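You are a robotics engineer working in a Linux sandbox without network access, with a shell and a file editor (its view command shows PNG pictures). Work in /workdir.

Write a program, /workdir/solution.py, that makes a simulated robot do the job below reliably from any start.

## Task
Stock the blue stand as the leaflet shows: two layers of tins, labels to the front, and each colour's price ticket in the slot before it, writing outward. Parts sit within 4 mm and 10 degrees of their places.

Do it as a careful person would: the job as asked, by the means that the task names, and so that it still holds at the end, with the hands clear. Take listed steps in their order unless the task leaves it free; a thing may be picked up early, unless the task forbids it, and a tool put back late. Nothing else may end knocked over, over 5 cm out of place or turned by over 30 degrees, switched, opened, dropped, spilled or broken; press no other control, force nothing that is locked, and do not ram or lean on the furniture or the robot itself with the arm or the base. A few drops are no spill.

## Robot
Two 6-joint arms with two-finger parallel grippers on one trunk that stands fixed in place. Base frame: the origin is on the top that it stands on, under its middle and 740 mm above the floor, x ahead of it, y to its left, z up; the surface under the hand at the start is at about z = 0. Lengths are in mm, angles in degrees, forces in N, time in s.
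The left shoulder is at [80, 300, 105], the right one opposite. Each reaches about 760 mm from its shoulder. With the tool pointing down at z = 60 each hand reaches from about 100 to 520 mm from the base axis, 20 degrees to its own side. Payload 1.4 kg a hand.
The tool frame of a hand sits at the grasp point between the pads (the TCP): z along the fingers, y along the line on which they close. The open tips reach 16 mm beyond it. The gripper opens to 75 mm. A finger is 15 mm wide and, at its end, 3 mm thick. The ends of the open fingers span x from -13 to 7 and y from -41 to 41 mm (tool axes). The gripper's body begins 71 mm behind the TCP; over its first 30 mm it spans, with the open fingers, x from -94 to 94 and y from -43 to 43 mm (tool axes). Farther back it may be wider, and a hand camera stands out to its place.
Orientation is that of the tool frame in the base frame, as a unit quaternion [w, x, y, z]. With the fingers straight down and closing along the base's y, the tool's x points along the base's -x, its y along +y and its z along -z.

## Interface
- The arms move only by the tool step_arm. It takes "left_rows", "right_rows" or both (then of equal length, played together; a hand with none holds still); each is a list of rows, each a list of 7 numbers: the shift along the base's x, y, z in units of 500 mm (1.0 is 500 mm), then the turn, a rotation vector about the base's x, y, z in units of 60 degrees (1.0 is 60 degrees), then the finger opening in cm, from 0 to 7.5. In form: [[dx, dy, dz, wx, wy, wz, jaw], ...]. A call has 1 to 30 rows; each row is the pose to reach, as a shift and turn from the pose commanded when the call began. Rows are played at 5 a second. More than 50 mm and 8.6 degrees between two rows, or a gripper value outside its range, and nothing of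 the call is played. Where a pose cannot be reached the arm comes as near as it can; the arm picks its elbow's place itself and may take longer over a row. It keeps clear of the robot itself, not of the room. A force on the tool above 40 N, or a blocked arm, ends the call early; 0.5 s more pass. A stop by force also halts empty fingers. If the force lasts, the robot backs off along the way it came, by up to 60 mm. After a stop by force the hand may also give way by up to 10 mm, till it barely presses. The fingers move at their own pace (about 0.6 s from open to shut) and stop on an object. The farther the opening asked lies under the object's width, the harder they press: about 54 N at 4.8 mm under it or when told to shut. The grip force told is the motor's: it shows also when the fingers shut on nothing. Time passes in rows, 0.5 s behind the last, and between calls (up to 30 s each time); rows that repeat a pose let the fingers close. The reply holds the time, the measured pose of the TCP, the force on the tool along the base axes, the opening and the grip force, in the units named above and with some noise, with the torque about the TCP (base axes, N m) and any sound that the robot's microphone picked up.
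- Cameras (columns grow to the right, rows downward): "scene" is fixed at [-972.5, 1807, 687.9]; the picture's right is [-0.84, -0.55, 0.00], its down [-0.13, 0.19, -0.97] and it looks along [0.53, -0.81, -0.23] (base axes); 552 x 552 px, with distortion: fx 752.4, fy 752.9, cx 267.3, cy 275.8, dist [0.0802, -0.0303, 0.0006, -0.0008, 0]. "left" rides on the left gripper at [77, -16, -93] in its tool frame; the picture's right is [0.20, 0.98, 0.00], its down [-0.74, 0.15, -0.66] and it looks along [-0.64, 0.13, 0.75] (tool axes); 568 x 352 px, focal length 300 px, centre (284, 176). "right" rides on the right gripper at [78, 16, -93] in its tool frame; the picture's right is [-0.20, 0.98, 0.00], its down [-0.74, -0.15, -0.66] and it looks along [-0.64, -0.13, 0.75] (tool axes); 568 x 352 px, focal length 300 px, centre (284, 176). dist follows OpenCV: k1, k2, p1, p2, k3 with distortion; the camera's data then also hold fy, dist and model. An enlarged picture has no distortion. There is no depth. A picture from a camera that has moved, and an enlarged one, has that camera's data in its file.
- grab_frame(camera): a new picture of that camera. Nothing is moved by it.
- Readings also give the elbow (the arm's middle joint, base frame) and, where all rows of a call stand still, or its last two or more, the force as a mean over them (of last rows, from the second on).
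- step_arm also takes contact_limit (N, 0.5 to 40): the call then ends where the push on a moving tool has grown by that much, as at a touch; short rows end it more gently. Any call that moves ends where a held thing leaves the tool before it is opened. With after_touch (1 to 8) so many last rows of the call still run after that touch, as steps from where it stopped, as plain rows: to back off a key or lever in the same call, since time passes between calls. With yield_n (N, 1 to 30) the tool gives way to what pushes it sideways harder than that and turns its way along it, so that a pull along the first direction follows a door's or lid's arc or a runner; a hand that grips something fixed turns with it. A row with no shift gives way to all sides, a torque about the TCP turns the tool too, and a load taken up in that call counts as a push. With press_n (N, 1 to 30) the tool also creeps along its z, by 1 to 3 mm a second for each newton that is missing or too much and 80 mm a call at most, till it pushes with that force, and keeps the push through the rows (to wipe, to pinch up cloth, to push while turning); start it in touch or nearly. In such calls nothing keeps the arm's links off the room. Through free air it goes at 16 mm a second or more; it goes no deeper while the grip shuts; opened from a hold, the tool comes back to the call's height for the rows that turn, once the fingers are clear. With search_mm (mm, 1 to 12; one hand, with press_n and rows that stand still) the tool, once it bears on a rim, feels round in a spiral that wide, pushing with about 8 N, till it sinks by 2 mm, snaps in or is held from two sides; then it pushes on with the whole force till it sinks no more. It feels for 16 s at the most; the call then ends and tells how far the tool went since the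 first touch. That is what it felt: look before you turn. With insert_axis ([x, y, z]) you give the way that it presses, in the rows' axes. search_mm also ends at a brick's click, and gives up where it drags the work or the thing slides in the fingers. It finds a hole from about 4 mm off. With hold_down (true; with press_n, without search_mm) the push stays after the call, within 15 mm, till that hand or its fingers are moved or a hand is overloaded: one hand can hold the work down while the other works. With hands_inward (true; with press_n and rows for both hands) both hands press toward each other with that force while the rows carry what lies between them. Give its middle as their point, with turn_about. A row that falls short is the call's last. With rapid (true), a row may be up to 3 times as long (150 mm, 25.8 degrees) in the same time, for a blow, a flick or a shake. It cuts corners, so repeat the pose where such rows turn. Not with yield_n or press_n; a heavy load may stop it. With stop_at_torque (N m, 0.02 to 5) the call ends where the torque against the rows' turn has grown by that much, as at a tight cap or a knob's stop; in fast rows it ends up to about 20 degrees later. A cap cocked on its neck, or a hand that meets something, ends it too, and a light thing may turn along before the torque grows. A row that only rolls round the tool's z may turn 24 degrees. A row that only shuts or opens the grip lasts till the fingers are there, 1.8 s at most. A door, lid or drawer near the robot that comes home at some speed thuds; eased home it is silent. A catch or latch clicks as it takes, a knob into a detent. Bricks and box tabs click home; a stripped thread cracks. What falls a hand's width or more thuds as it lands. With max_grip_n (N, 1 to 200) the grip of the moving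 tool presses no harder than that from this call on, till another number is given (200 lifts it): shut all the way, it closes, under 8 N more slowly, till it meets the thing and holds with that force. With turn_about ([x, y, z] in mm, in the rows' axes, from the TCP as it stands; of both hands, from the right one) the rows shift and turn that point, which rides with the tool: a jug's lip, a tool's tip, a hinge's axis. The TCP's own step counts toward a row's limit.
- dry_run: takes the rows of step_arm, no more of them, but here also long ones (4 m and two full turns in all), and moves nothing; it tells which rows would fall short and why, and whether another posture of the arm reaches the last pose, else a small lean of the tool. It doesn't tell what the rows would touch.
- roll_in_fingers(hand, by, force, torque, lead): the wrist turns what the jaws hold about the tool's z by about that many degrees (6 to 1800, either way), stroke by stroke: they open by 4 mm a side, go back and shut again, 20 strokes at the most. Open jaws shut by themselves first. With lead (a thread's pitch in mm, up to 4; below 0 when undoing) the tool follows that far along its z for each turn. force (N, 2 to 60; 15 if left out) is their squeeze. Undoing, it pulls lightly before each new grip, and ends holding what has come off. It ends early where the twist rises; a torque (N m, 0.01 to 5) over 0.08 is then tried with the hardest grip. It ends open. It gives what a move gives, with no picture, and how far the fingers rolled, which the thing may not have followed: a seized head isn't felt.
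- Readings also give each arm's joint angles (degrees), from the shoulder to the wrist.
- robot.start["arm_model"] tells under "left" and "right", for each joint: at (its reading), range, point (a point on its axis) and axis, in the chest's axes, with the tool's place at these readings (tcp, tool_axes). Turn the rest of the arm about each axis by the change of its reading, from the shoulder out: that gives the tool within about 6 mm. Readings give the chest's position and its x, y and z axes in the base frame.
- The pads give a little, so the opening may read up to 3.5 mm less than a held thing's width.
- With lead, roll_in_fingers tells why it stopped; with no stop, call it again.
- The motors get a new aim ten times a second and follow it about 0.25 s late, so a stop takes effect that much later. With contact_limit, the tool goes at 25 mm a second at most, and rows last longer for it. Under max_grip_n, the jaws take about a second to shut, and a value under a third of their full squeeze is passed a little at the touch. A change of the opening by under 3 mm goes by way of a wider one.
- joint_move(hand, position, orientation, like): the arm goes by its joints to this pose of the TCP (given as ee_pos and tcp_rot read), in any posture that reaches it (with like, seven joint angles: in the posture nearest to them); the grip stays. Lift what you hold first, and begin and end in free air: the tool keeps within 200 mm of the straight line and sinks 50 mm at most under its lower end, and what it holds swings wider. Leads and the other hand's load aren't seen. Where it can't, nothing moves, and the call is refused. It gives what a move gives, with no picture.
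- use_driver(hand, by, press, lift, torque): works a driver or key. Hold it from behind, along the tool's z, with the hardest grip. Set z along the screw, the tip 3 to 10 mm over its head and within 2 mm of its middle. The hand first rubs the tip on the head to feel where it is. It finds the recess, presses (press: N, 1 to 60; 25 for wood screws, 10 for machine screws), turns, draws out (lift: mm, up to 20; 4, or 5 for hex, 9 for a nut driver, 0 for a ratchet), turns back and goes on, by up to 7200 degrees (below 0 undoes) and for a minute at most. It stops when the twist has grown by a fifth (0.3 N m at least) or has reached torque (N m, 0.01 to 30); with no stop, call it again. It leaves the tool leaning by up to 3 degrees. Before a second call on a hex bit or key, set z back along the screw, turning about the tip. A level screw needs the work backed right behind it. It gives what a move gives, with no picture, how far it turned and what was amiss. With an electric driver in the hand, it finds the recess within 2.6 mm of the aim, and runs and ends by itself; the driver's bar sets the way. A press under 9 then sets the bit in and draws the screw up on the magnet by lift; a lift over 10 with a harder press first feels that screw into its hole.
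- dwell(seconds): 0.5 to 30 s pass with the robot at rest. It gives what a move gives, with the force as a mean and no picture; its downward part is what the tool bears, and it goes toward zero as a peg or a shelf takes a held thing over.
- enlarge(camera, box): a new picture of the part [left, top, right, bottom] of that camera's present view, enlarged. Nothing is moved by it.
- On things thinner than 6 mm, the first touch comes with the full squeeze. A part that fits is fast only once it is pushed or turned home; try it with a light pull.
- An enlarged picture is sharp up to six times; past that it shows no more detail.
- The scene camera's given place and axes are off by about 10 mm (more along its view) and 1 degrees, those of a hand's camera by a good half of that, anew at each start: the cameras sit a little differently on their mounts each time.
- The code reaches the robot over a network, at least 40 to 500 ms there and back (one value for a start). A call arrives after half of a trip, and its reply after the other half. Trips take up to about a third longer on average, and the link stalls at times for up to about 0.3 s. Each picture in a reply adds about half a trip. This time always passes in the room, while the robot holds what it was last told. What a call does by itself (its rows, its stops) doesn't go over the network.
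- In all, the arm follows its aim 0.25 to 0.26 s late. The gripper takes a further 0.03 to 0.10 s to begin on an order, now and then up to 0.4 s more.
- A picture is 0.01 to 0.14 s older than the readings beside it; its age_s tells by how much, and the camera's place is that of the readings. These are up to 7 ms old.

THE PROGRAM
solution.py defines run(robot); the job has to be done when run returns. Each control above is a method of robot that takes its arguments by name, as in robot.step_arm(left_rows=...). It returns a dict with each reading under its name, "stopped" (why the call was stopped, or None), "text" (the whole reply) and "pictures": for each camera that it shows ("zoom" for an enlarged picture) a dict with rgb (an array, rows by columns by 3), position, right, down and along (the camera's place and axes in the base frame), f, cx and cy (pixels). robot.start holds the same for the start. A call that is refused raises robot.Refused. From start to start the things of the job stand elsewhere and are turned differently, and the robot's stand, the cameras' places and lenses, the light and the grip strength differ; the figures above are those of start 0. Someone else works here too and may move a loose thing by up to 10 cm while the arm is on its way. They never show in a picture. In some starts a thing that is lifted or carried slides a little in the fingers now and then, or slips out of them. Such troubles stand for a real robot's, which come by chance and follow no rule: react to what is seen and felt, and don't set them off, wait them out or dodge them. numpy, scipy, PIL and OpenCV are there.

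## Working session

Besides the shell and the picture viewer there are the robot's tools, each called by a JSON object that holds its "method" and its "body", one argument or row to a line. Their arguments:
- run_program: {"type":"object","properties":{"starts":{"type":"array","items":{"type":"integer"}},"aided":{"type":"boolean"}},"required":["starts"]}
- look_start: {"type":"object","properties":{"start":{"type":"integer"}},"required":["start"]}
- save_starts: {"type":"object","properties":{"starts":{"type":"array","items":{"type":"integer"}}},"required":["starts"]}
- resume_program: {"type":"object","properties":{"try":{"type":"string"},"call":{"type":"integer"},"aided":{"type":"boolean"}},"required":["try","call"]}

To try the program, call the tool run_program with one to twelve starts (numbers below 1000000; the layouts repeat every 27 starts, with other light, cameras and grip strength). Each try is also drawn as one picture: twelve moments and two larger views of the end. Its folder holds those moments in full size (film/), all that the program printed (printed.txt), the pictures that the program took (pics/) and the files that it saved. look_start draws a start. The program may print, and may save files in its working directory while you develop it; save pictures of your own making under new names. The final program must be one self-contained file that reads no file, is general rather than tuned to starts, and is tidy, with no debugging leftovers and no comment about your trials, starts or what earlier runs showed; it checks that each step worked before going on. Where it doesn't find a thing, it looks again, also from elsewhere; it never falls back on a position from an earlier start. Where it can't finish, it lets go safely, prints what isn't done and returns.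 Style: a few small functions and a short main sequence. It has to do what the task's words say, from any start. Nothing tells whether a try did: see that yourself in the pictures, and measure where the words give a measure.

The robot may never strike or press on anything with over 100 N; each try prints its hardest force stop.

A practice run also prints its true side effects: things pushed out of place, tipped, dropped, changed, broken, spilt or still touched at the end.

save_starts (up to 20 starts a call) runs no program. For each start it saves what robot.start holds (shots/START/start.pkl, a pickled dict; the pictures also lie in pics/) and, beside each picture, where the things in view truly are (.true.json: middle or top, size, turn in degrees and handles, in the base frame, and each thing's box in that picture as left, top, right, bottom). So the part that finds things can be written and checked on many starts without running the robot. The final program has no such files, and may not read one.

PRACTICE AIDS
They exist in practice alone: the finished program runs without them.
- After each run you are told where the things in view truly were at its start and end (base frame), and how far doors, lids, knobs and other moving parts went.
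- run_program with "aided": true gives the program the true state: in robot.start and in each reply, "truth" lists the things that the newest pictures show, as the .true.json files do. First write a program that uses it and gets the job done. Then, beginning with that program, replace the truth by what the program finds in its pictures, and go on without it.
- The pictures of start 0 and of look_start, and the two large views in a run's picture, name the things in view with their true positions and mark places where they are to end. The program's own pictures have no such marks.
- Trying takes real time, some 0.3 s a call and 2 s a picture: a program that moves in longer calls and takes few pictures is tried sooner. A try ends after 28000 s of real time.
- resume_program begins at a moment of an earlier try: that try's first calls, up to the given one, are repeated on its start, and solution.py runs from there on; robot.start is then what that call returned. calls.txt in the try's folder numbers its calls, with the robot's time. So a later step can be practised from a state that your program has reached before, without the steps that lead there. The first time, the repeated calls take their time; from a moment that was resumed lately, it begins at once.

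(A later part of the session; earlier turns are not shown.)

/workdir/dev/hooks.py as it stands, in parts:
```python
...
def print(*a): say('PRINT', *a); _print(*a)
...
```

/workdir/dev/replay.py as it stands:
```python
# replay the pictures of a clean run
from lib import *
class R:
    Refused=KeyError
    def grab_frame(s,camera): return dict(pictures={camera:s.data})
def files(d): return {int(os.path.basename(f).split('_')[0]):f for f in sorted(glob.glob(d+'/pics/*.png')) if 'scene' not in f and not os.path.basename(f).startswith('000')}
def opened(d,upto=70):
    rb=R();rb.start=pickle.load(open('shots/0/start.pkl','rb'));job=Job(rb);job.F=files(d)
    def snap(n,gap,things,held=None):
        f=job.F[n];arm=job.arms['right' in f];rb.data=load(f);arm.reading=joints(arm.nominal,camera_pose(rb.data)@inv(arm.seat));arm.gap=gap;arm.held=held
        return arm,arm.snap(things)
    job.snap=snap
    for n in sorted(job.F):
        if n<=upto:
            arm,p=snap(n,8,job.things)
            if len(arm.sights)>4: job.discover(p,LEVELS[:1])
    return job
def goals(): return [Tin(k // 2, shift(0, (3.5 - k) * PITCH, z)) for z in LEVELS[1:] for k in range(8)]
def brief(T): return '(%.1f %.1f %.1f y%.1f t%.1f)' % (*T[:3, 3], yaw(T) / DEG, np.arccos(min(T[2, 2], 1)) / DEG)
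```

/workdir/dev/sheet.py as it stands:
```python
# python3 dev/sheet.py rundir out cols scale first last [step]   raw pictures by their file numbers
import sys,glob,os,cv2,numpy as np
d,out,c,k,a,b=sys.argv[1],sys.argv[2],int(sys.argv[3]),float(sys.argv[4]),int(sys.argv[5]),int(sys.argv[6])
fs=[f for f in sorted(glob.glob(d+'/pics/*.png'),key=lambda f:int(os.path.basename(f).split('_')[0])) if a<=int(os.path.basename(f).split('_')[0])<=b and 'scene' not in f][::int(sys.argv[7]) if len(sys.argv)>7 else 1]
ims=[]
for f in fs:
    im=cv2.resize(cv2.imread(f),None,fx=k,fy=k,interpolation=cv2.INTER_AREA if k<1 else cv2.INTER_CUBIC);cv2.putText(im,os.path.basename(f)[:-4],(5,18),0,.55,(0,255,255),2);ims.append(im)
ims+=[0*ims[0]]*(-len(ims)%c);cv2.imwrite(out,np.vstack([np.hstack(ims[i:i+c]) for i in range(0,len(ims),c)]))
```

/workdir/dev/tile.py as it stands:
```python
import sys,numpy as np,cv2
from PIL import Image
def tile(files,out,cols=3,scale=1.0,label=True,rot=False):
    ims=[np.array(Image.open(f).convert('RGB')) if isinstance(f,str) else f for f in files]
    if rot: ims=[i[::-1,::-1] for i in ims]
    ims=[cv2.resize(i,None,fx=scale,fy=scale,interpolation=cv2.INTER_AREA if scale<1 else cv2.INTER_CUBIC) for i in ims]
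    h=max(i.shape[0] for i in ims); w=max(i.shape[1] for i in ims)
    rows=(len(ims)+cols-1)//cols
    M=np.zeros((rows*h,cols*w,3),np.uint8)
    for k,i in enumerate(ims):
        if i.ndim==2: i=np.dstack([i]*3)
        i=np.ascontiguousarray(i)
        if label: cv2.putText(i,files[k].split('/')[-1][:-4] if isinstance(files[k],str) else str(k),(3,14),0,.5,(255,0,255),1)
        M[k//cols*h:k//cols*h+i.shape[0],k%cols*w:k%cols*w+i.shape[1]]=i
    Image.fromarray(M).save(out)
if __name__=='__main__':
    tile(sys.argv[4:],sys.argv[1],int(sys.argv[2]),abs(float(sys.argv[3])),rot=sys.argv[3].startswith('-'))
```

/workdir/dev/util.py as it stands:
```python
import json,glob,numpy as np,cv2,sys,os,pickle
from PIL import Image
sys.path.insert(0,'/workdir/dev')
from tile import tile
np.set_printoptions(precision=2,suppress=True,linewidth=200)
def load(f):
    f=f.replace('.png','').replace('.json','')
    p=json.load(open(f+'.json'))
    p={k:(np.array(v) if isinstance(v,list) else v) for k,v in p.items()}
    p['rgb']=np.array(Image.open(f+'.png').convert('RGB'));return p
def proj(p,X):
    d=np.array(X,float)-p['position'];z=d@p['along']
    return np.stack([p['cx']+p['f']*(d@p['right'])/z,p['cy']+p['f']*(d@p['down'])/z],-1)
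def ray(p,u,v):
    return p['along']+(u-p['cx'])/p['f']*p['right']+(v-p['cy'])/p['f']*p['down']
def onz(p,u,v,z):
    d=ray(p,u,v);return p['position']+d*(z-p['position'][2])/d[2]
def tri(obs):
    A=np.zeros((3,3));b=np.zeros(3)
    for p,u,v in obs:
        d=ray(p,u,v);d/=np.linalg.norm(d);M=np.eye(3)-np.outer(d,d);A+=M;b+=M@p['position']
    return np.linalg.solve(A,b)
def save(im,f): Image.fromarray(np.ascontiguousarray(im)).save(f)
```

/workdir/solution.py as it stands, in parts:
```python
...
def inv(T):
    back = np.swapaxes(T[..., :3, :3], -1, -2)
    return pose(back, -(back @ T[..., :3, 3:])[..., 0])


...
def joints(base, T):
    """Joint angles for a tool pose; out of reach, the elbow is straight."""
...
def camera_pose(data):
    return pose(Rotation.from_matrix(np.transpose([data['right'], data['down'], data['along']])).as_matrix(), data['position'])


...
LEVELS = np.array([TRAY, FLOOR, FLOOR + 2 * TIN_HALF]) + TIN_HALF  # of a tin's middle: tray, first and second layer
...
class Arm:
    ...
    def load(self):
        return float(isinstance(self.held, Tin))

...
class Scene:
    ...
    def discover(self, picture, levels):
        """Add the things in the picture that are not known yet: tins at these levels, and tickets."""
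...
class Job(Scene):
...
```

```bash
cd /workdir; python3 dev/sheet.py runs/030_start403 dev/a.png 3 1 699 730
```

```text
(no output)
```

View /workdir/dev/a.png

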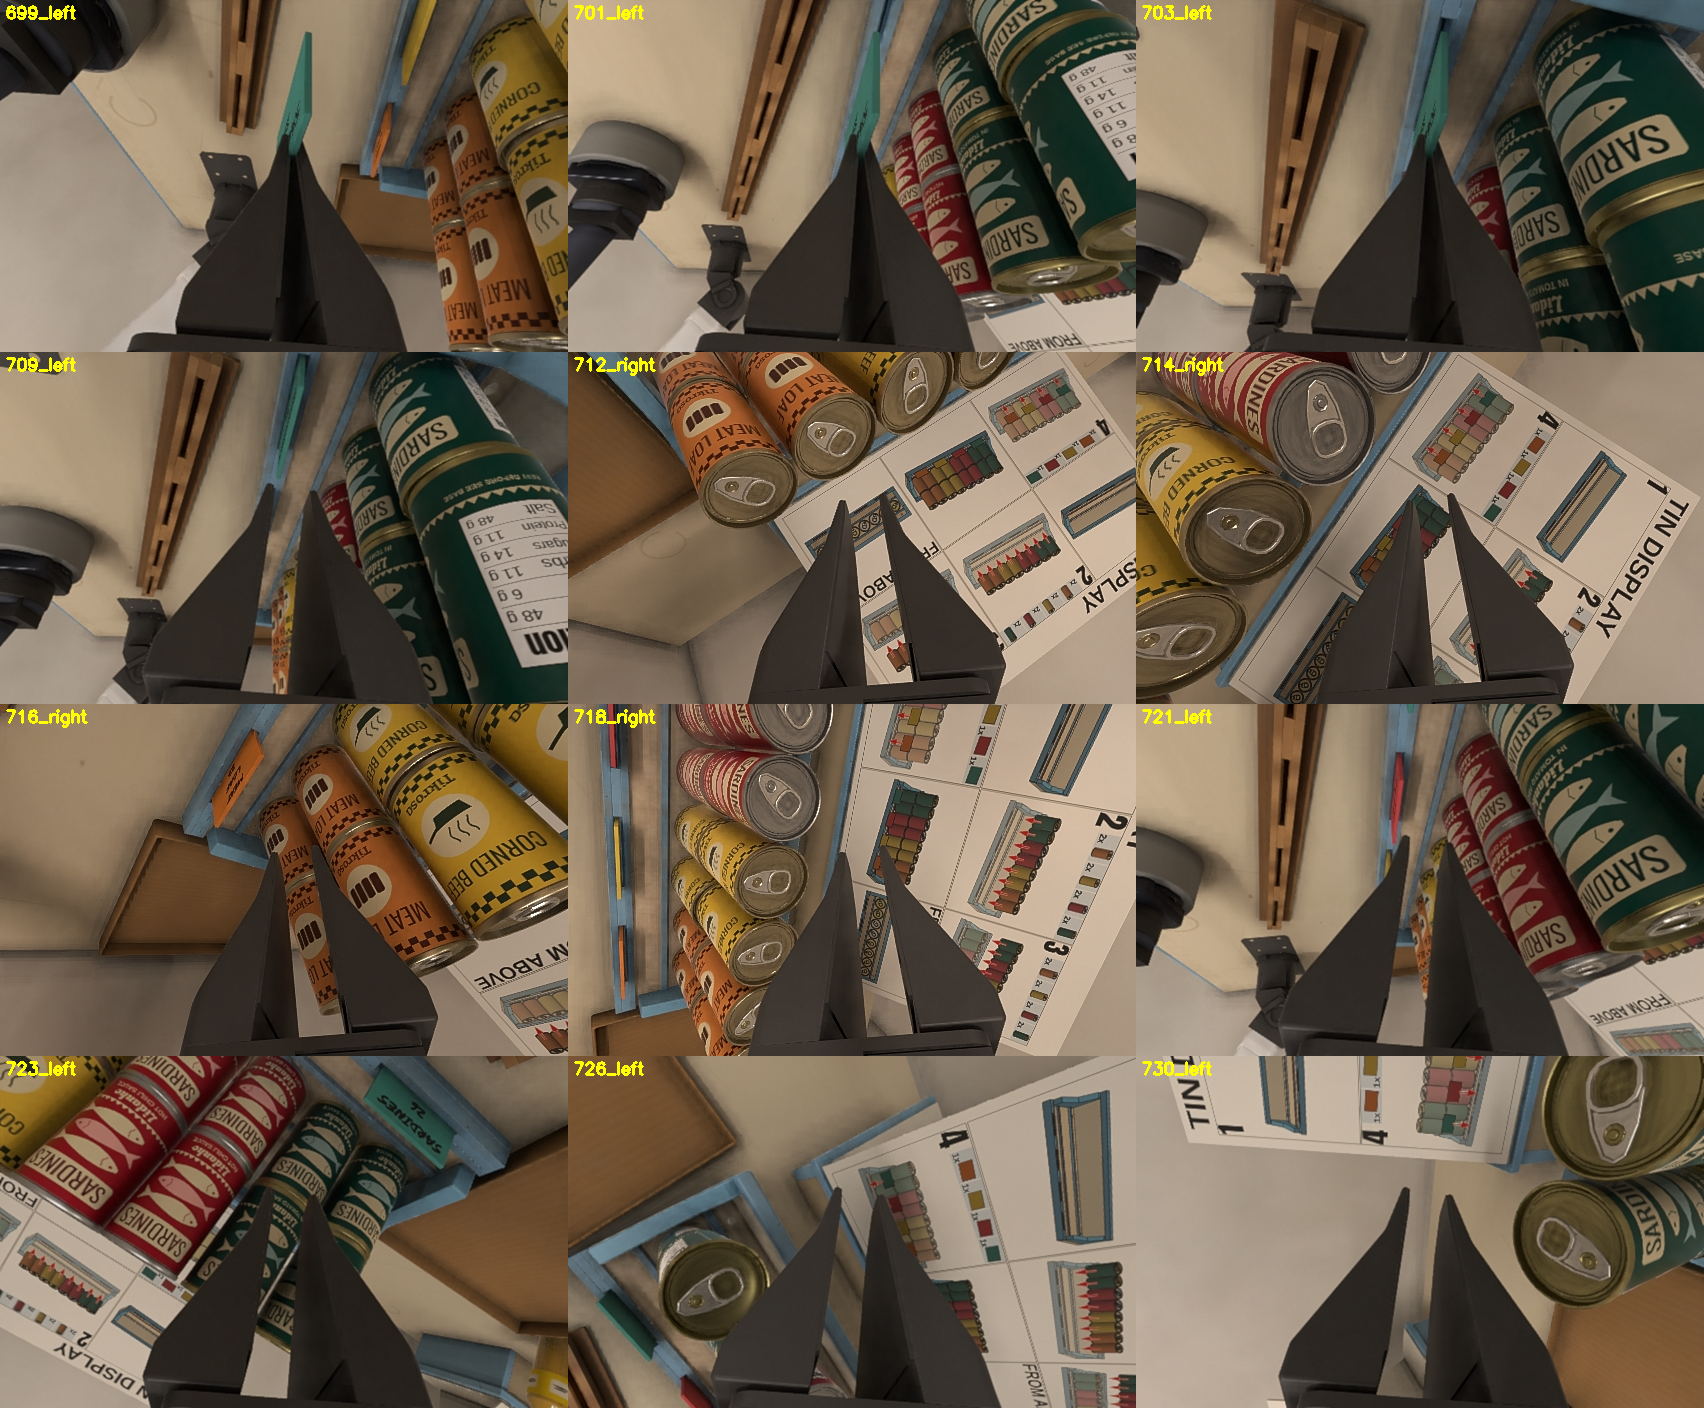

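```bash
cd /workdir; python3 dev/sheet.py runs/030_start403 dev/a.png 4 .75 359 435; python3 dev/sheet.py runs/030_start403 dev/b.png 4 .75 604 693
```

```text
(no output)
```

View /workdir/dev/a.png

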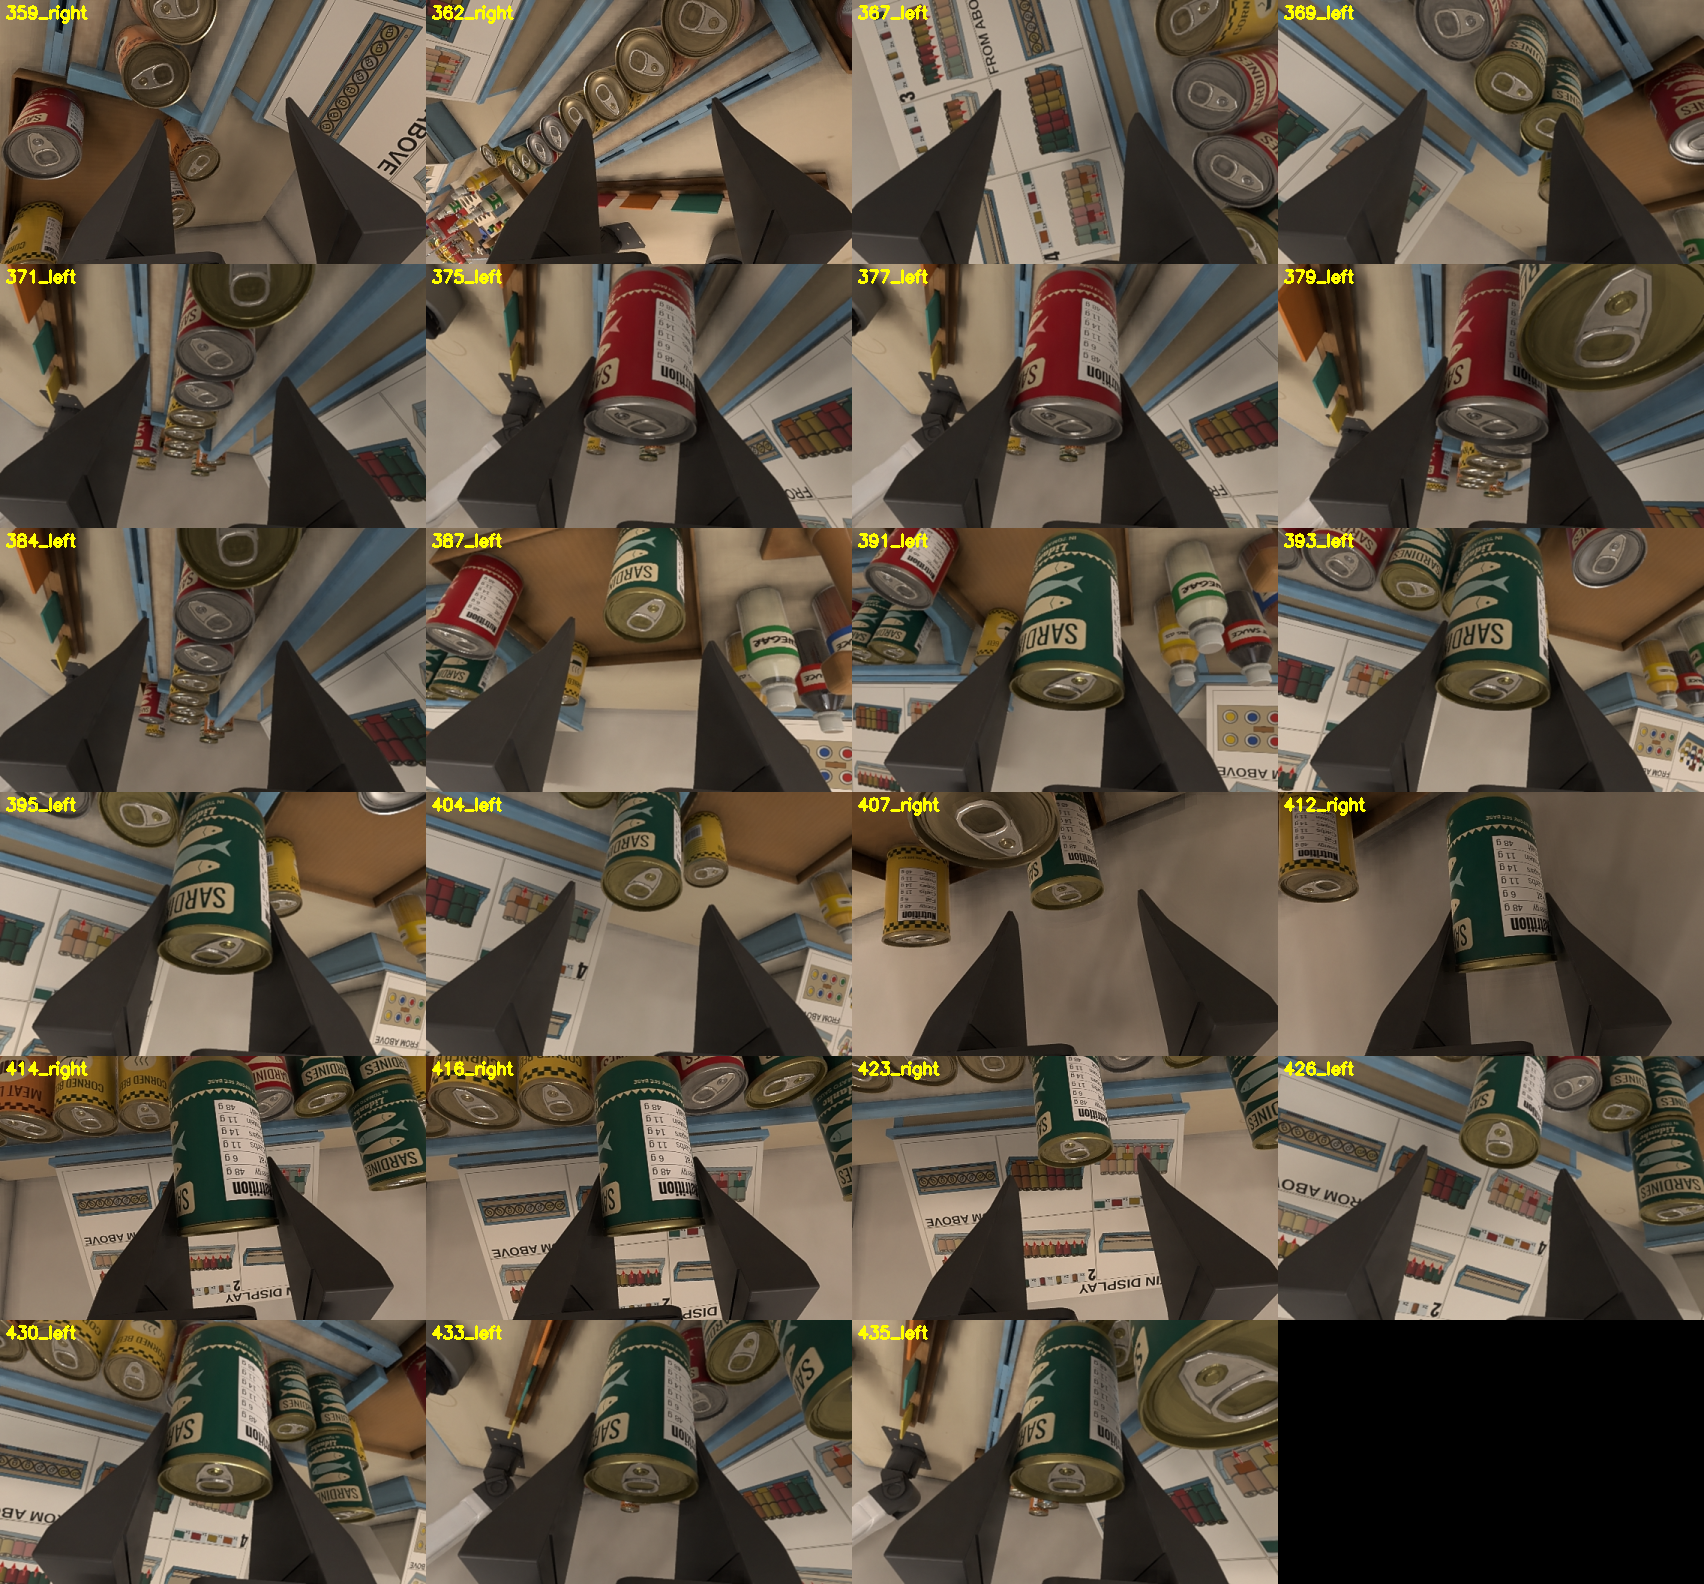

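View /workdir/dev/b.png

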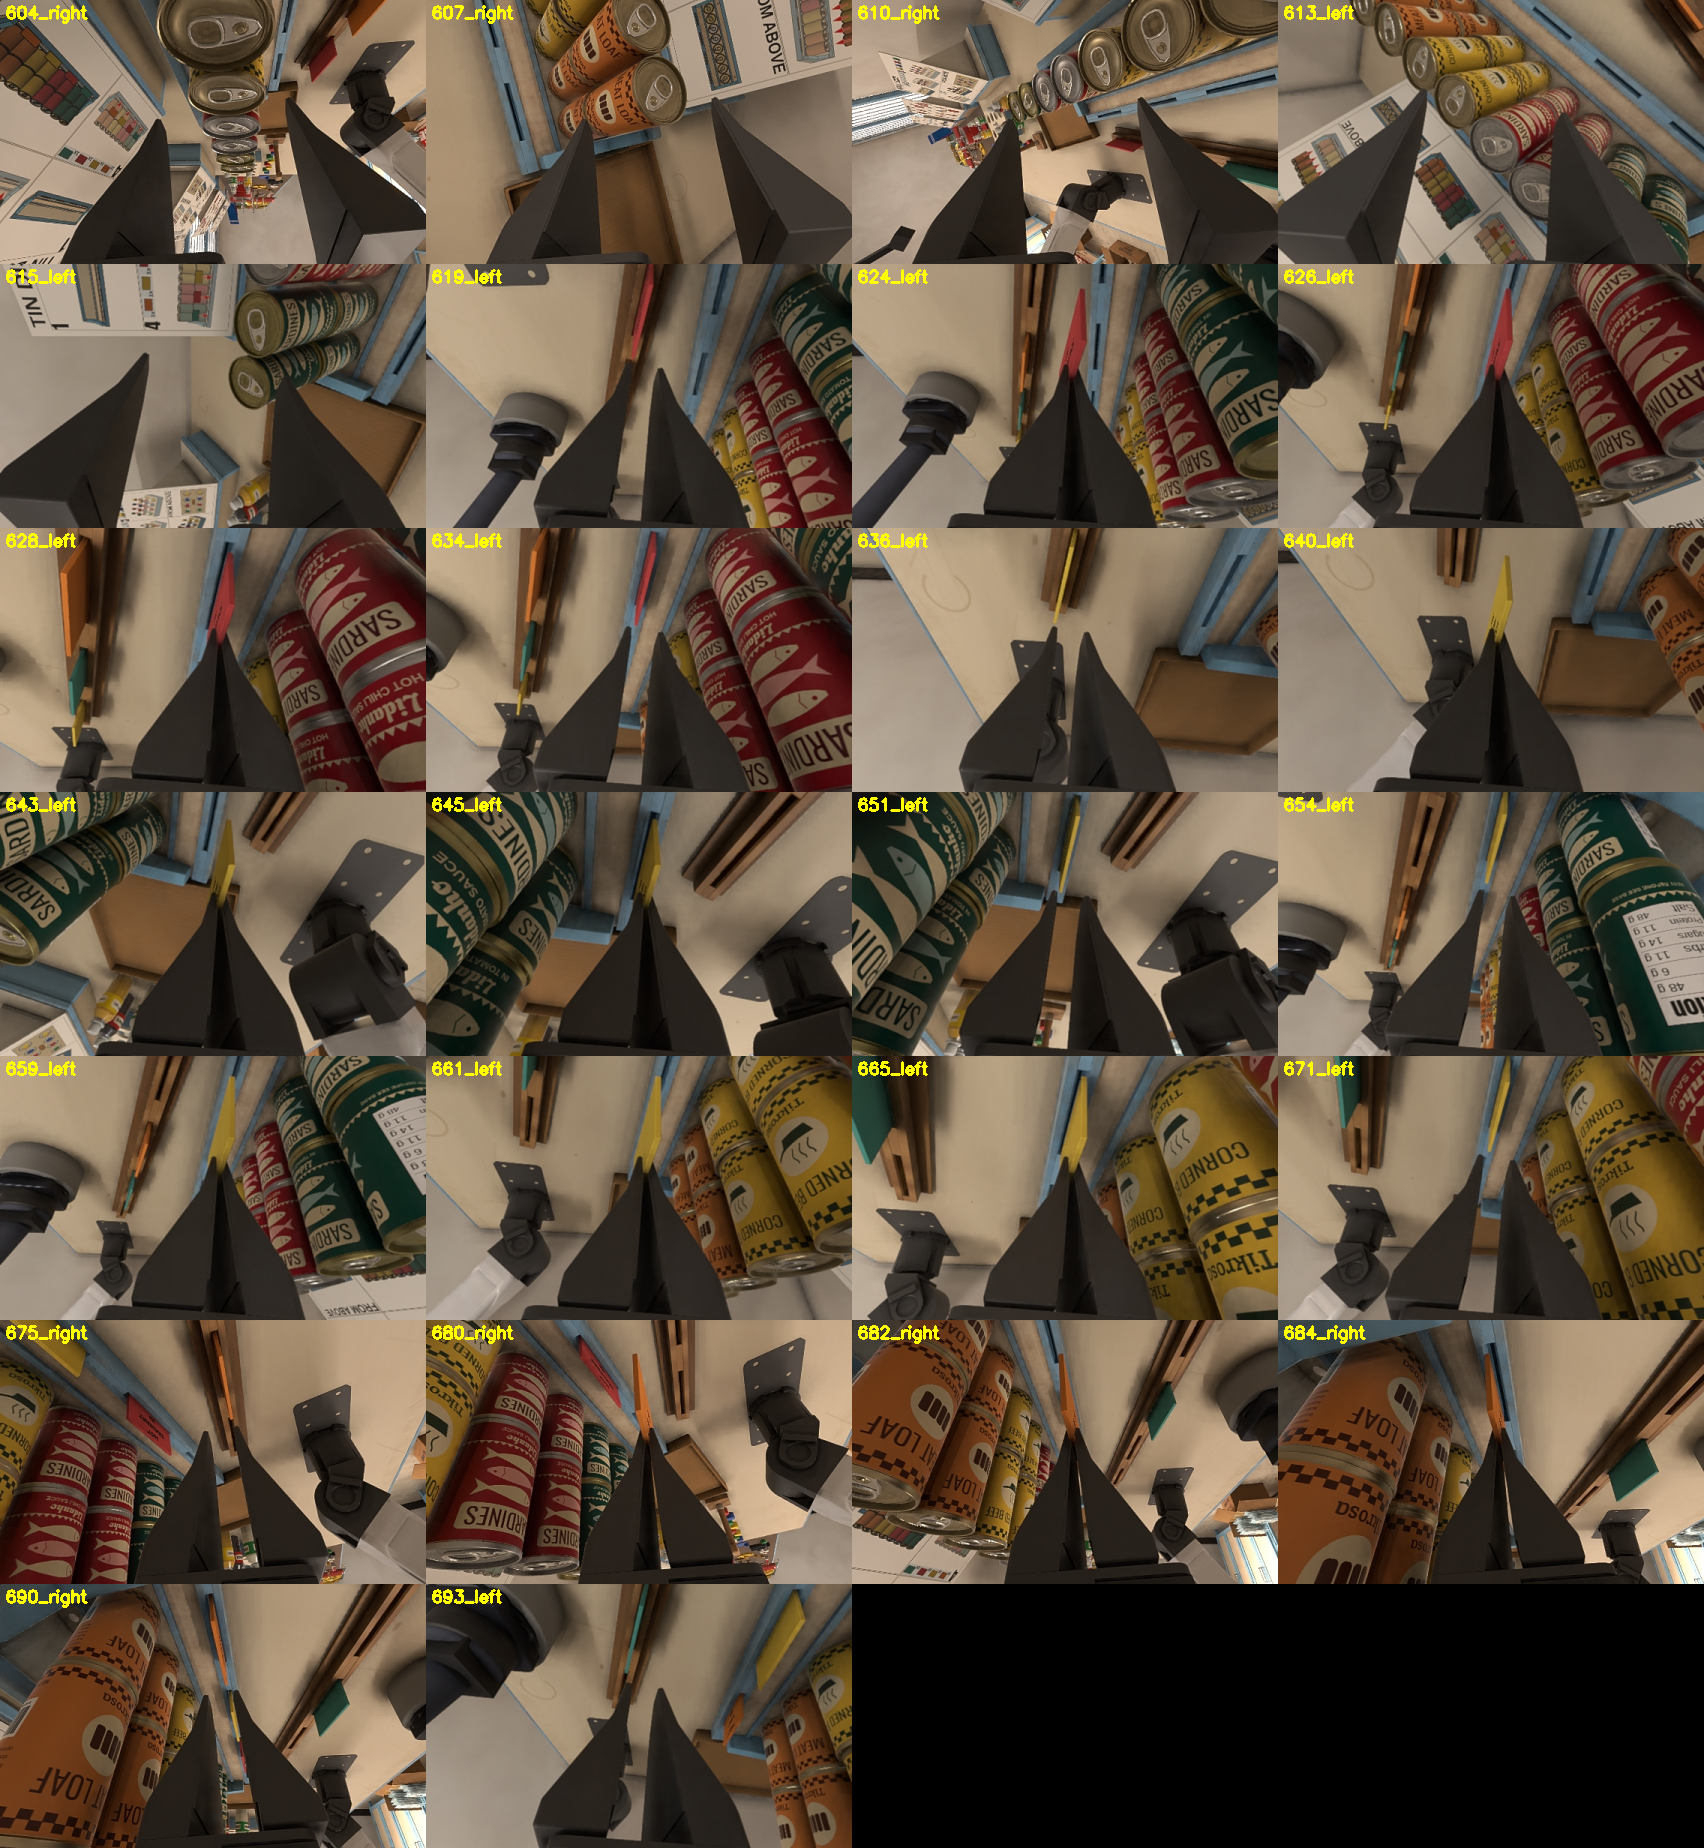

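```bash
cd /workdir; cat dev/lib.py; cat > dev/r1.py <<'E'
from replay import *
d=sys.argv[1]
rb=R();rb.start=pickle.load(open('shots/0/start.pkl','rb'));job=Job(rb);F=files(d)
import solution as S
on=Job.note
def note(self,t):
    print('   note',n,t,brief(t.pose)); on(self,t)
Job.note=note
for n in sorted(F):
    if n>int(sys.argv[2]): break
    f=F[n];arm=job.arms['right' in f];rb.data=load(f);arm.reading=joints(arm.nominal,camera_pose(rb.data)@inv(arm.seat));arm.gap=8
    p=arm.snap(job.things)
    print(n,arm.name,len(arm.sights),p.camera[:3,3].round())
    if len(arm.sights)>4: job.discover(p,LEVELS[:1])
E
export OMP_NUM_THREADS=1 PYTHONPATH=$PYTHONPATH:dev:.; timeout 300 python3 dev/r1.py runs/030_start403 110; python3 dev/sheet.py runs/030_start403 dev/a.png 4 .75 10 108
```

```text
import sys;sys.path.insert(0,'/workdir/dev')
from util import *
import time
for f in sorted(glob.glob('/workdir/src/[a-z]_*.py')): exec(compile(open(f).read(),f,'exec'))
def fingers(gap):
    v = np.vstack([box((-11, 0, 15), (5, 3, 16)), box((-88, 0, -80), (14, 22, -62))]) + [0, gap / 2, 0]
    return [v, v * [1, -1, 1]]
BASE={'left':shift(60,300,105),'right':shift(60,-300,105)}
def draw(pic,M,edges,ok=None,k=2,im=None):
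    if im is None: im=cv2.resize(pic.rgb.clip(0,255).astype(np.uint8),None,fx=k,fy=k,interpolation=cv2.INTER_CUBIC)
    for i,u in enumerate(pic.pixels(apply(M,edges[:,:3]))):
        if abs(u).max()<3000: cv2.circle(im,tuple(np.round(((u+.5)*k-.5)*8).astype(int)),8,(0,255,0) if ok is None or len(ok)!=len(edges) or ok[i] else (255,0,0),-1,cv2.LINE_AA,3)
    return im
KIND={'sardine tin':0,'chili sardine tin':1,'corned beef tin':2,'meat loaf tin':3}
def things(L):
    T={}
    for e in L:
        t=e['truth'];t=t['things'] if isinstance(t,dict) else t
        for a in t or []: T[tuple(a['centre'])]=a
    return list(T.values())
def cam_of(e,x):
    k=4+12*(e['arm']=='right');mt=e['mount']@from_vector(x[k+6:k+12]);S=shift(*x[:3])@turn(2,x[3])
    C=S@inv(e['M']) if 'M' in e else links(BASE[e['arm']],e['q']+x[k:k+6])[-1]@mt
    return C,mt
Q=[];_refine=refine
def refine(*a):
    r=_refine(*a);Q.append((r[2].sum(),r[2].mean()));return r
10 left 1 [-45.  21. 492.]
12 left 2 [-156.   10.  400.]
15 left 3 [-115.   76.  248.]
19 left 4 [-96. 222. 303.]
21 left 5 [-156.  371.  295.]
   note 21 red tin at y 280, z 48 (-89.8 280.5 48.9 y53.2 t0.2)
   note 21 yellow tin at y 298, z 46 (59.8 298.2 46.2 y-50.7 t0.4)
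24 left 6 [ -0.  49. 386.]
28 left 7 [-273.  117.  298.]
   note 28 red ticket at y 140, z 28 (-134.7 140.5 28.3 y-14.2 t0.9)
30 left 8 [-235. -146.  354.]
   note 30 red tin at y -284, z 49 (-66.7 -284.4 49.9 y-25.8 t0.3)
   note 30 red tin at y -324, z 49 (7.4 -324.4 49.8 y-21.4 t0.3)
   note 30 orange tin at y -283, z 46 (83.0 -283.1 46.8 y34.1 t0.2)
34 left 9 [ 98.  24. 295.]
40 right 1 [-244. -188.  338.]
45 right 2 [ -73. -132.  308.]
49 right 3 [-269.    7.  276.]
52 right 4 [-194.   24.  329.]
54 right 5 [-129. -205.  466.]
   note 54 green tin at y -368, z 50 (-66.8 -368.0 50.6 y-34.4 t0.1)
57 right 6 [-144.   38.  395.]
   note 57 yellow tin at y 328, z 50 (-23.6 328.0 50.1 y0.9 t0.2)
61 right 7 [ -69. -381.  352.]
63 right 8 [ -6. -68. 450.]
   note 63 orange ticket at y 44, z 28 (-158.3 44.2 28.7 y-13.1 t0.4)
67 right 9 [-184.  -53.  309.]
71 right 9 [-68. -76. 231.]
   note 71 green ticket at y -52, z 27 (-181.1 -52.5 27.7 y-13.6 t1.6)
74 right 10 [ -43. -315.  208.]
76 right 11 [-265.  -53.  231.]
79 right 12 [ -50. -284.  281.]
   note 79 yellow ticket at y -149, z 29 (-205.8 -149.0 29.0 y166.3 t0.0)
81 right 13 [-230. -247.  241.]
84 right 13 [  13. -247.  254.]
   note 84 red tin at y -409, z 49 (9.3 -409.1 49.5 y69.4 t0.6)
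   note 84 orange tin at y -368, z 48 (83.1 -368.2 48.2 y49.6 t0.4)
   note 84 green tin at y -452, z 48 (83.5 -452.1 48.3 y-21.2 t0.3)
86 right 14 [-274. -195.  324.]
88 right 15 [-231.   90.  240.]
   note 88 orange tin at y 361, z 48 (-101.4 361.7 48.3 y23.1 t0.2)
92 right 15 [-137. -458.  359.]
94 right 15 [  76. -359.  327.]
   note 94 yellow tin at y -449, z 46 (-66.7 -449.8 46.7 y-20.5 t0.4)
98 right 16 [   7. -262.  280.]
101 right 17 [-293.  104.  312.]
105 left 9 [ 92. 333. 252.]
   note 105 orange tin at y 413, z 49 (-30.7 413.5 49.6 y-7.2 t0.6)
108 left 9 [-130.  426.  272.]
   note 108 yellow tin at y 463, z 50 (38.8 463.1 50.0 y13.2 t0.3)
   note 108 green tin at y 380, z 49 (45.7 380.6 49.9 y66.9 t0.3)
```

View /workdir/dev/a.png

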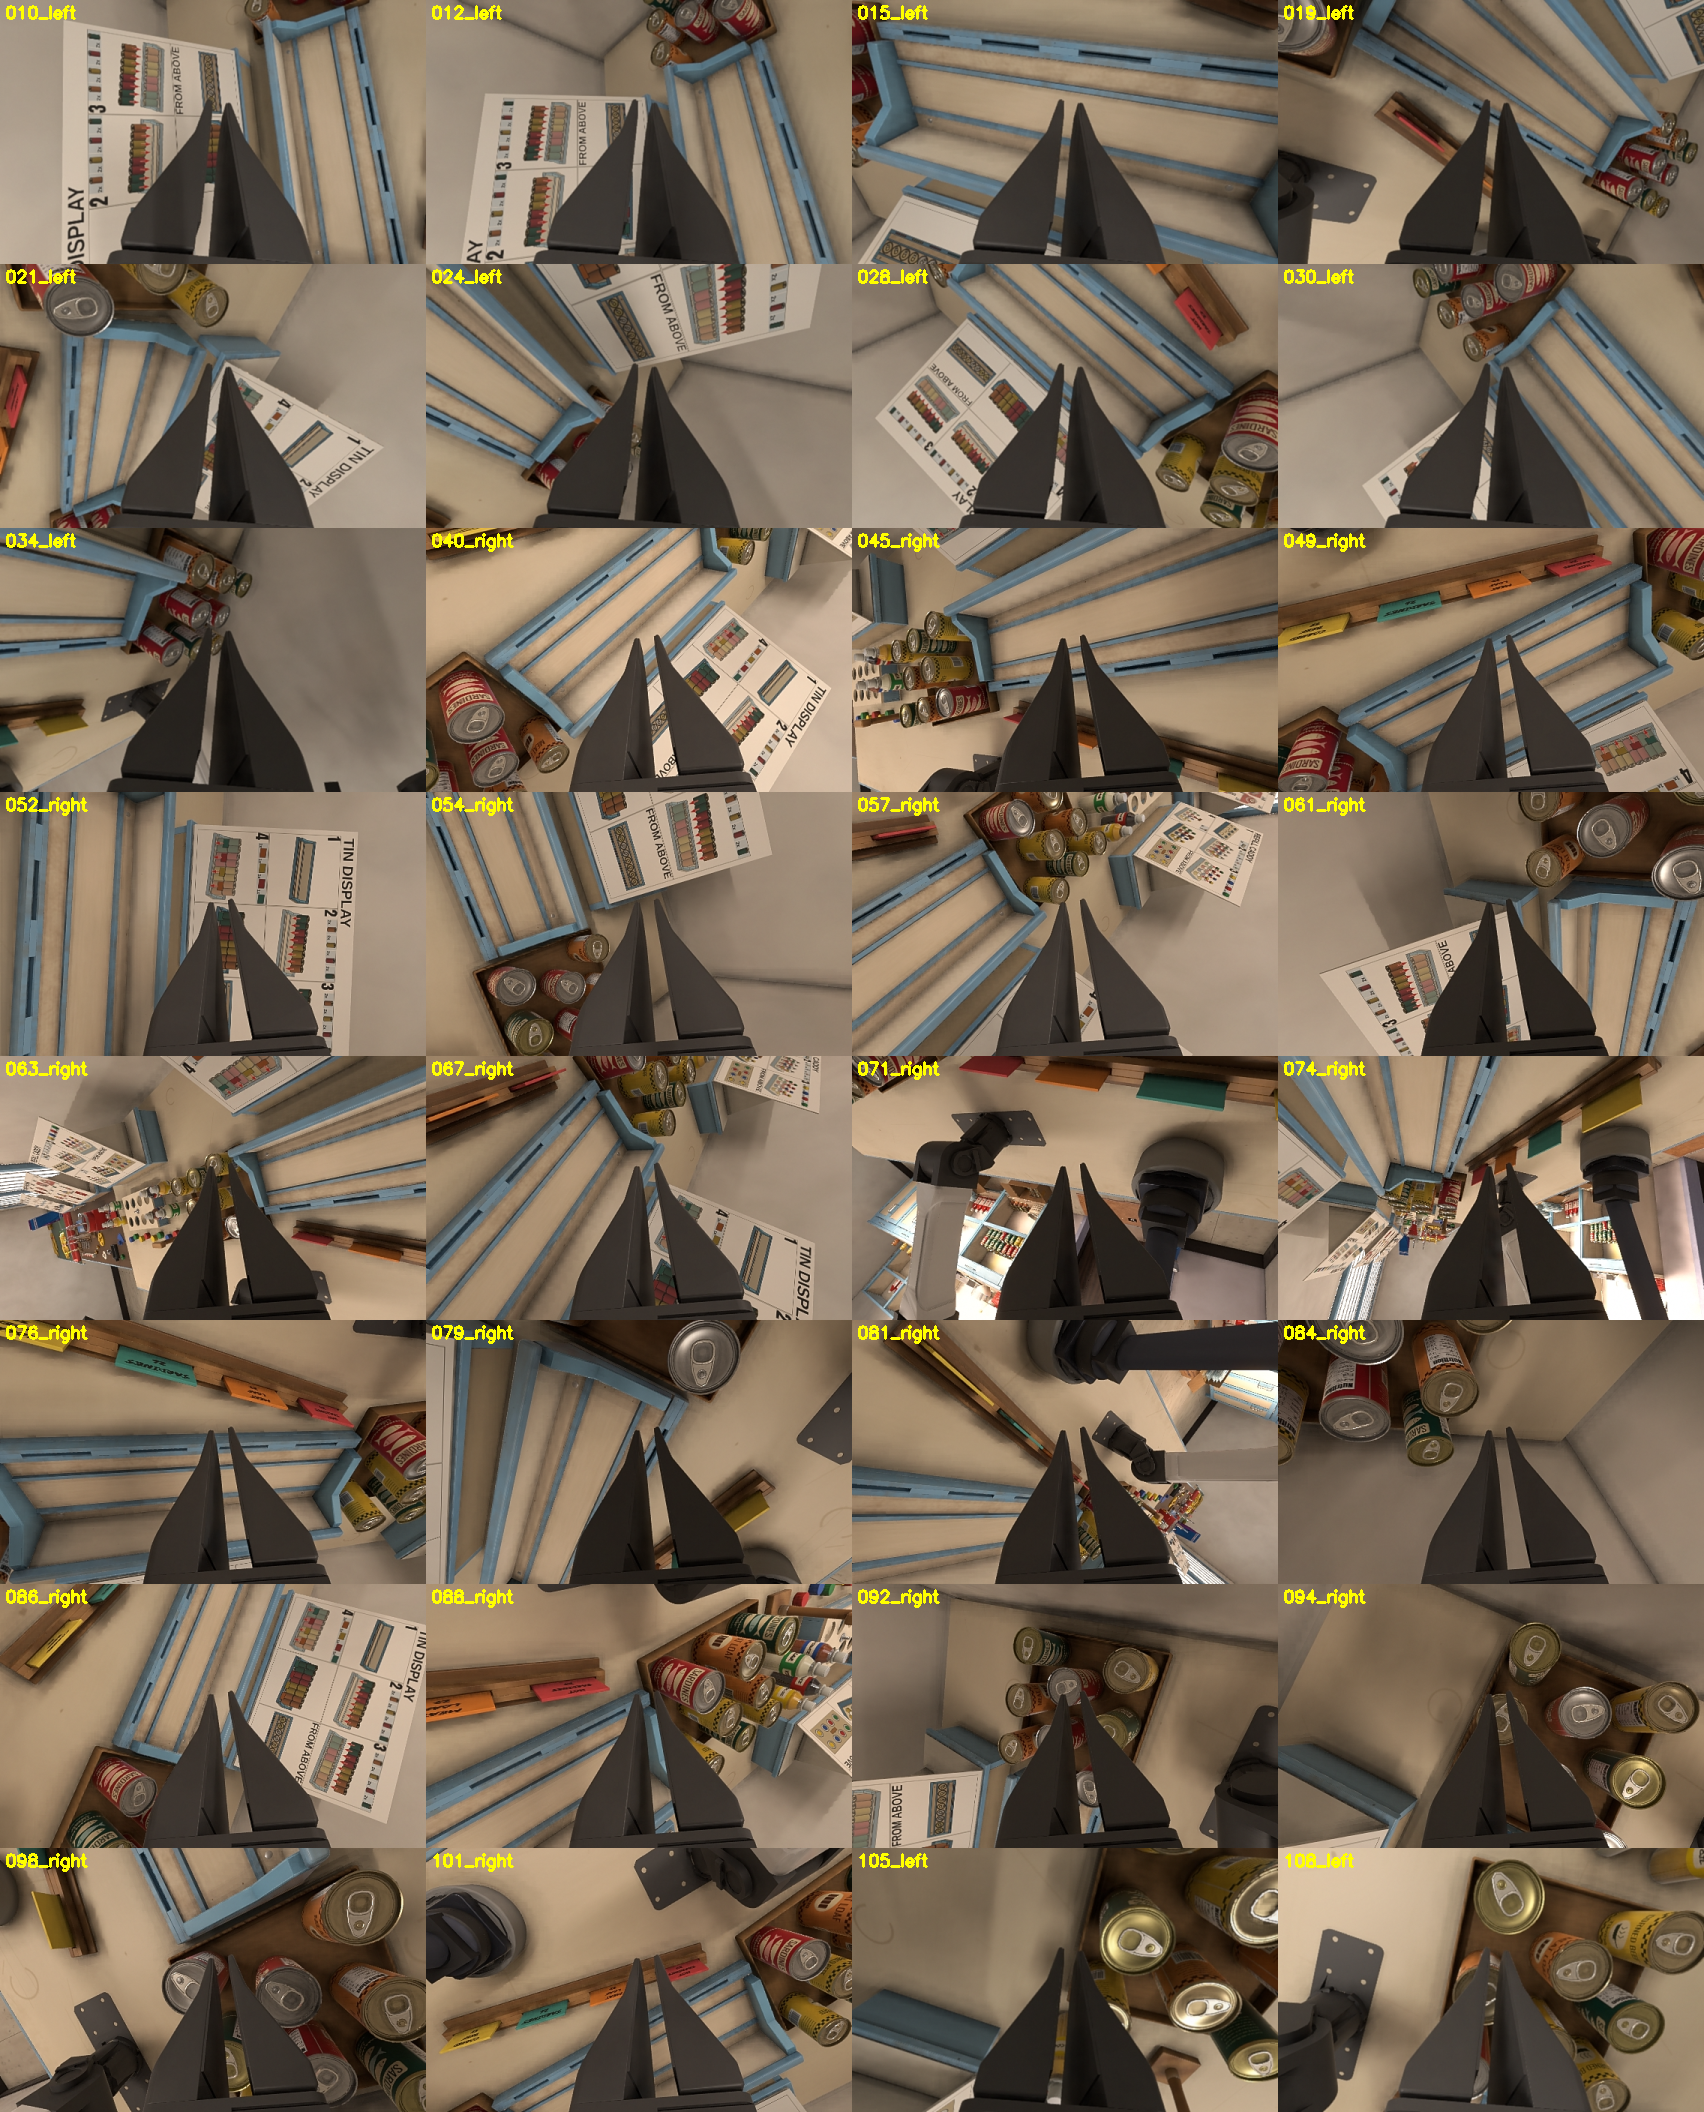

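```bash
cd /workdir; cat dev/hooks.py; cat dev/util.py; ls runs | sed 's/_.*//' | uniq -c; ls runs/029_start351; ls shots | tr '\n' ' '; df -h /workdir | tail -1
```

```text
# ---- development hooks
import pickle, time, traceback
np.set_printoptions(precision=1, suppress=True, linewidth=200)
LOG, NOW = [], dict(t=0, n=0, truth=None, job=None, q=(0, 0))
class Spy:
    def __init__(s, robot): s.r, s.start, s.Refused = robot, robot.start, robot.Refused
    def __getattr__(s, name):
        def call(**k):
            NOW['n'] += 1; o = getattr(s.r, name)(**k); NOW['t'] = o.get('t', NOW['t'])
            if name == 'grab_frame':
                t = o.get('truth'); NOW['truth'] = t['things'] if isinstance(t, dict) else t
            else: NOW['o'] = {a: b for a, b in o.items() if a not in ('pictures', 'truth')}
            if o.get('stopped'): say('STOP', o['stopped'])
            return o
        return call
SAY = open('say.txt', 'w')
def say(*a): _print('%4d %3d' % (NOW['t'], NOW['n']), *a, flush=True, file=SAY)
_print = print
def print(*a): say('PRINT', *a); _print(*a)
def brief(T): return '(%.1f %.1f %.1f y%.1f t%.1f)' % (*T[:3, 3], yaw(T) / DEG, np.arccos(min(T[2, 2], 1)) / DEG)
def wrap(cls, name):
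    def deco(g):
        f = getattr(cls, name); setattr(cls, name, lambda *a, **k: g(f, *a, **k))
    return deco
_refine, _foot_miss = refine, foot_miss
def refine(*a):
    r = _refine(*a); NOW['q'] = int(r[2].sum()), round(float(r[2].mean()), 2); return r
def foot_miss(arm, T):
    r = _foot_miss(arm, T); say('      miss', r, 'F', NOW['o'][arm.name + '_ft_force']); return r
@wrap(Scene, '__init__')
def _(f, s, robot): f(s, robot); NOW['job'] = s
@wrap(Arm, 'snap')
def _(f, s, things):
    n = len(s.sights); p = f(s, things); p.n = NOW['n']
    LOG.append(dict(e='snap', n=NOW['n'], t=NOW['t'], arm=s.name, reading=s.reading, params=s.params, camera=p.camera, tool=s.tool, mount=s.mount, seat=s.seat, gap=s.gap, sight=s.sights[-1] if len(s.sights) > n else None,
                    touch=s.touch_up, held=s.held and s.held.kind, hold=s.hold, truth=NOW['truth'], things=[(type(t).__name__, t.kind, t.pose) for t in things]))
    return p
@wrap(Arm, 'play')
def _(f, s, aims, **k):
    before = s.reading, s.aim
    try: return f(s, aims, **k)
    finally: LOG.append(dict(e='play', n=NOW['n'], arm=s.name, before=before, aims=aims, reading=s.reading, load=s.load, o=NOW.get('o'), tool=s.tool))
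@wrap(Arm, 'settle')
def _(f, s, T, within):
    a = (s.tool - T)[:3, 3]
    try: f(s, T, within)
    finally: LOG.append(dict(e='settle', n=NOW['n'], before=a, after=(s.tool - T)[:3, 3], held=bool(s.held)))
@wrap(Thing, 'fit')
def _(f, s, picture, prior, cov, bl, least=25):
    NOW['q'] = 0, 0; r = f(s, picture, prior, cov, bl, least); s.q = NOW['q']
    LOG.append(dict(e='fit', n=picture.n, shape=type(s).__name__, kind=s.kind, prior=prior, pose=s.pose, ok=r, q=s.q, held=any(a.held is s for a in NOW['job'].arms), cov=cov, least=least))
    return r
@wrap(Job, 'take')
def _(f, s, arm, thing, hold):
    b = thing.pose
    try: f(s, arm, thing, hold)
    finally: say('take', arm.name[0], type(thing).__name__, COLOURS[thing.kind], brief(b), 'tilt %.0f' % (np.arcsin(-hold[2, 0]) / DEG), bool(arm.held), 'gap', arm.gap)
@wrap(Job, 'check_hold')
def _(f, s, arm):
    b = arm.hold; f(s, arm); say('   hold', to_vector(b @ inv(arm.hold)) / np.repeat([1, DEG], 3), arm.held.q, 'touch', (arm.tool - inv(arm.touch_up) @ arm.tool)[:3, 3])
@wrap(Job, 'leave')
def _(f, s, arm, plan):
    t = arm.held; f(s, arm, plan); say('   left at', brief(t.pose), t.q, 'OK' if t.sits(type(t)(t.kind, plan.spots[0])) else 'MISS' if t.near(plan.spots[0], 12, 25) else 'relay', '' if t in s.things else 'LOST')
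def counts(s): return [[sum(bool(isinstance(t, c) and t.kind == k) for t in s.things) for k in range(4)] for c in (Tin, Ticket)]
@wrap(Scene, 'get_bearings')
def _(f, s, arm):
    f(s, arm); say('bearings', arm.name, counts(s), arm.base[:3, 3], arm.params[7:12] / DEG, arm.params[12:15])
@wrap(Scene, 'search')
def _(f, s, shape):
    n = sum(e['e'] == 'snap' for e in LOG); f(s, shape); say('search', shape.__name__, sum(e['e'] == 'snap' for e in LOG) - n, 'views', counts(s), [brief(t.pose) for t in s.things if t.fallen])
@wrap(Scene, 'forget')
def _(f, s, thing, radius): f(s, thing, radius); say('   forget', thing, radius)
@wrap(Job, 'doubt')
def _(f, s, things):
    if len(things) > 2: say('DOUBT ALL', [(str(t), brief(t.pose)) for t in s.loose() if t.fallen or on_stand(t.pose)])
    f(s, things)
@wrap(Scene, 'inspect')
def _(f, s, things):
    n = sum(e['e'] == 'snap' for e in LOG); f(s, things); say('inspect', sum(e['e'] == 'snap' for e in LOG) - n, 'views', [[round(float(norm((t.pose - g.pose)[:2, 3])), 1) for g in s.goals if t.near(g.pose, 15)] for t in things])
for _n, _c in (('take', Job), ('leave', Job), ('search', Scene), ('inspect', Scene)): getattr(_c, _n).__name__ = _n
_run = run
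def run(robot):
    try: _run(Spy(robot))
    except Exception: say(traceback.format_exc()[-1500:]); _print(traceback.format_exc(limit=-1)[-150:])
    say('cpu %.0f' % time.process_time()); pickle.dump(LOG, open('log.pkl', 'wb'))
import json,glob,numpy as np,cv2,sys,os,pickle
from PIL import Image
sys.path.insert(0,'/workdir/dev')
from tile import tile
np.set_printoptions(precision=2,suppress=True,linewidth=200)
def load(f):
    f=f.replace('.png','').replace('.json','')
    p=json.load(open(f+'.json'))
    p={k:(np.array(v) if isinstance(v,list) else v) for k,v in p.items()}
    p['rgb']=np.array(Image.open(f+'.png').convert('RGB'));return p
def proj(p,X):
    d=np.array(X,float)-p['position'];z=d@p['along']
    return np.stack([p['cx']+p['f']*(d@p['right'])/z,p['cy']+p['f']*(d@p['down'])/z],-1)
def ray(p,u,v):
    return p['along']+(u-p['cx'])/p['f']*p['right']+(v-p['cy'])/p['f']*p['down']
def onz(p,u,v,z):
    d=ray(p,u,v);return p['position']+d*(z-p['position'][2])/d[2]
def tri(obs):
    A=np.zeros((3,3));b=np.zeros(3)
    for p,u,v in obs:
        d=ray(p,u,v);d/=np.linalg.norm(d);M=np.eye(3)-np.outer(d,d);A+=M;b+=M@p['position']
    return np.linalg.solve(A,b)
def save(im,f): Image.fromarray(np.ascontiguousarray(im)).save(f)
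      1 002
      2 004
      1 005
      1 006
      1 007
      3 008
     12 009
      3 010
      4 011
      1 012
      1 013
      8 014
      1 015
      1 016
      3 017
      3 018
      8 019
     12 020
     12 021
      1 022
      1 023
     12 024
     12 025
      1 026
      1 027
     12 028
     12 029
     12 030
calls.txt
film
film.png
log.pkl
pics
printed.txt
say.txt
solution.py
0 1 10 11 12 13 14 15 16 17 18 19 2 20 21 22 23 24 25 26 3 34 4 5 6 8 9 /dev/vda        252G  6.6G   75G   9% /
```

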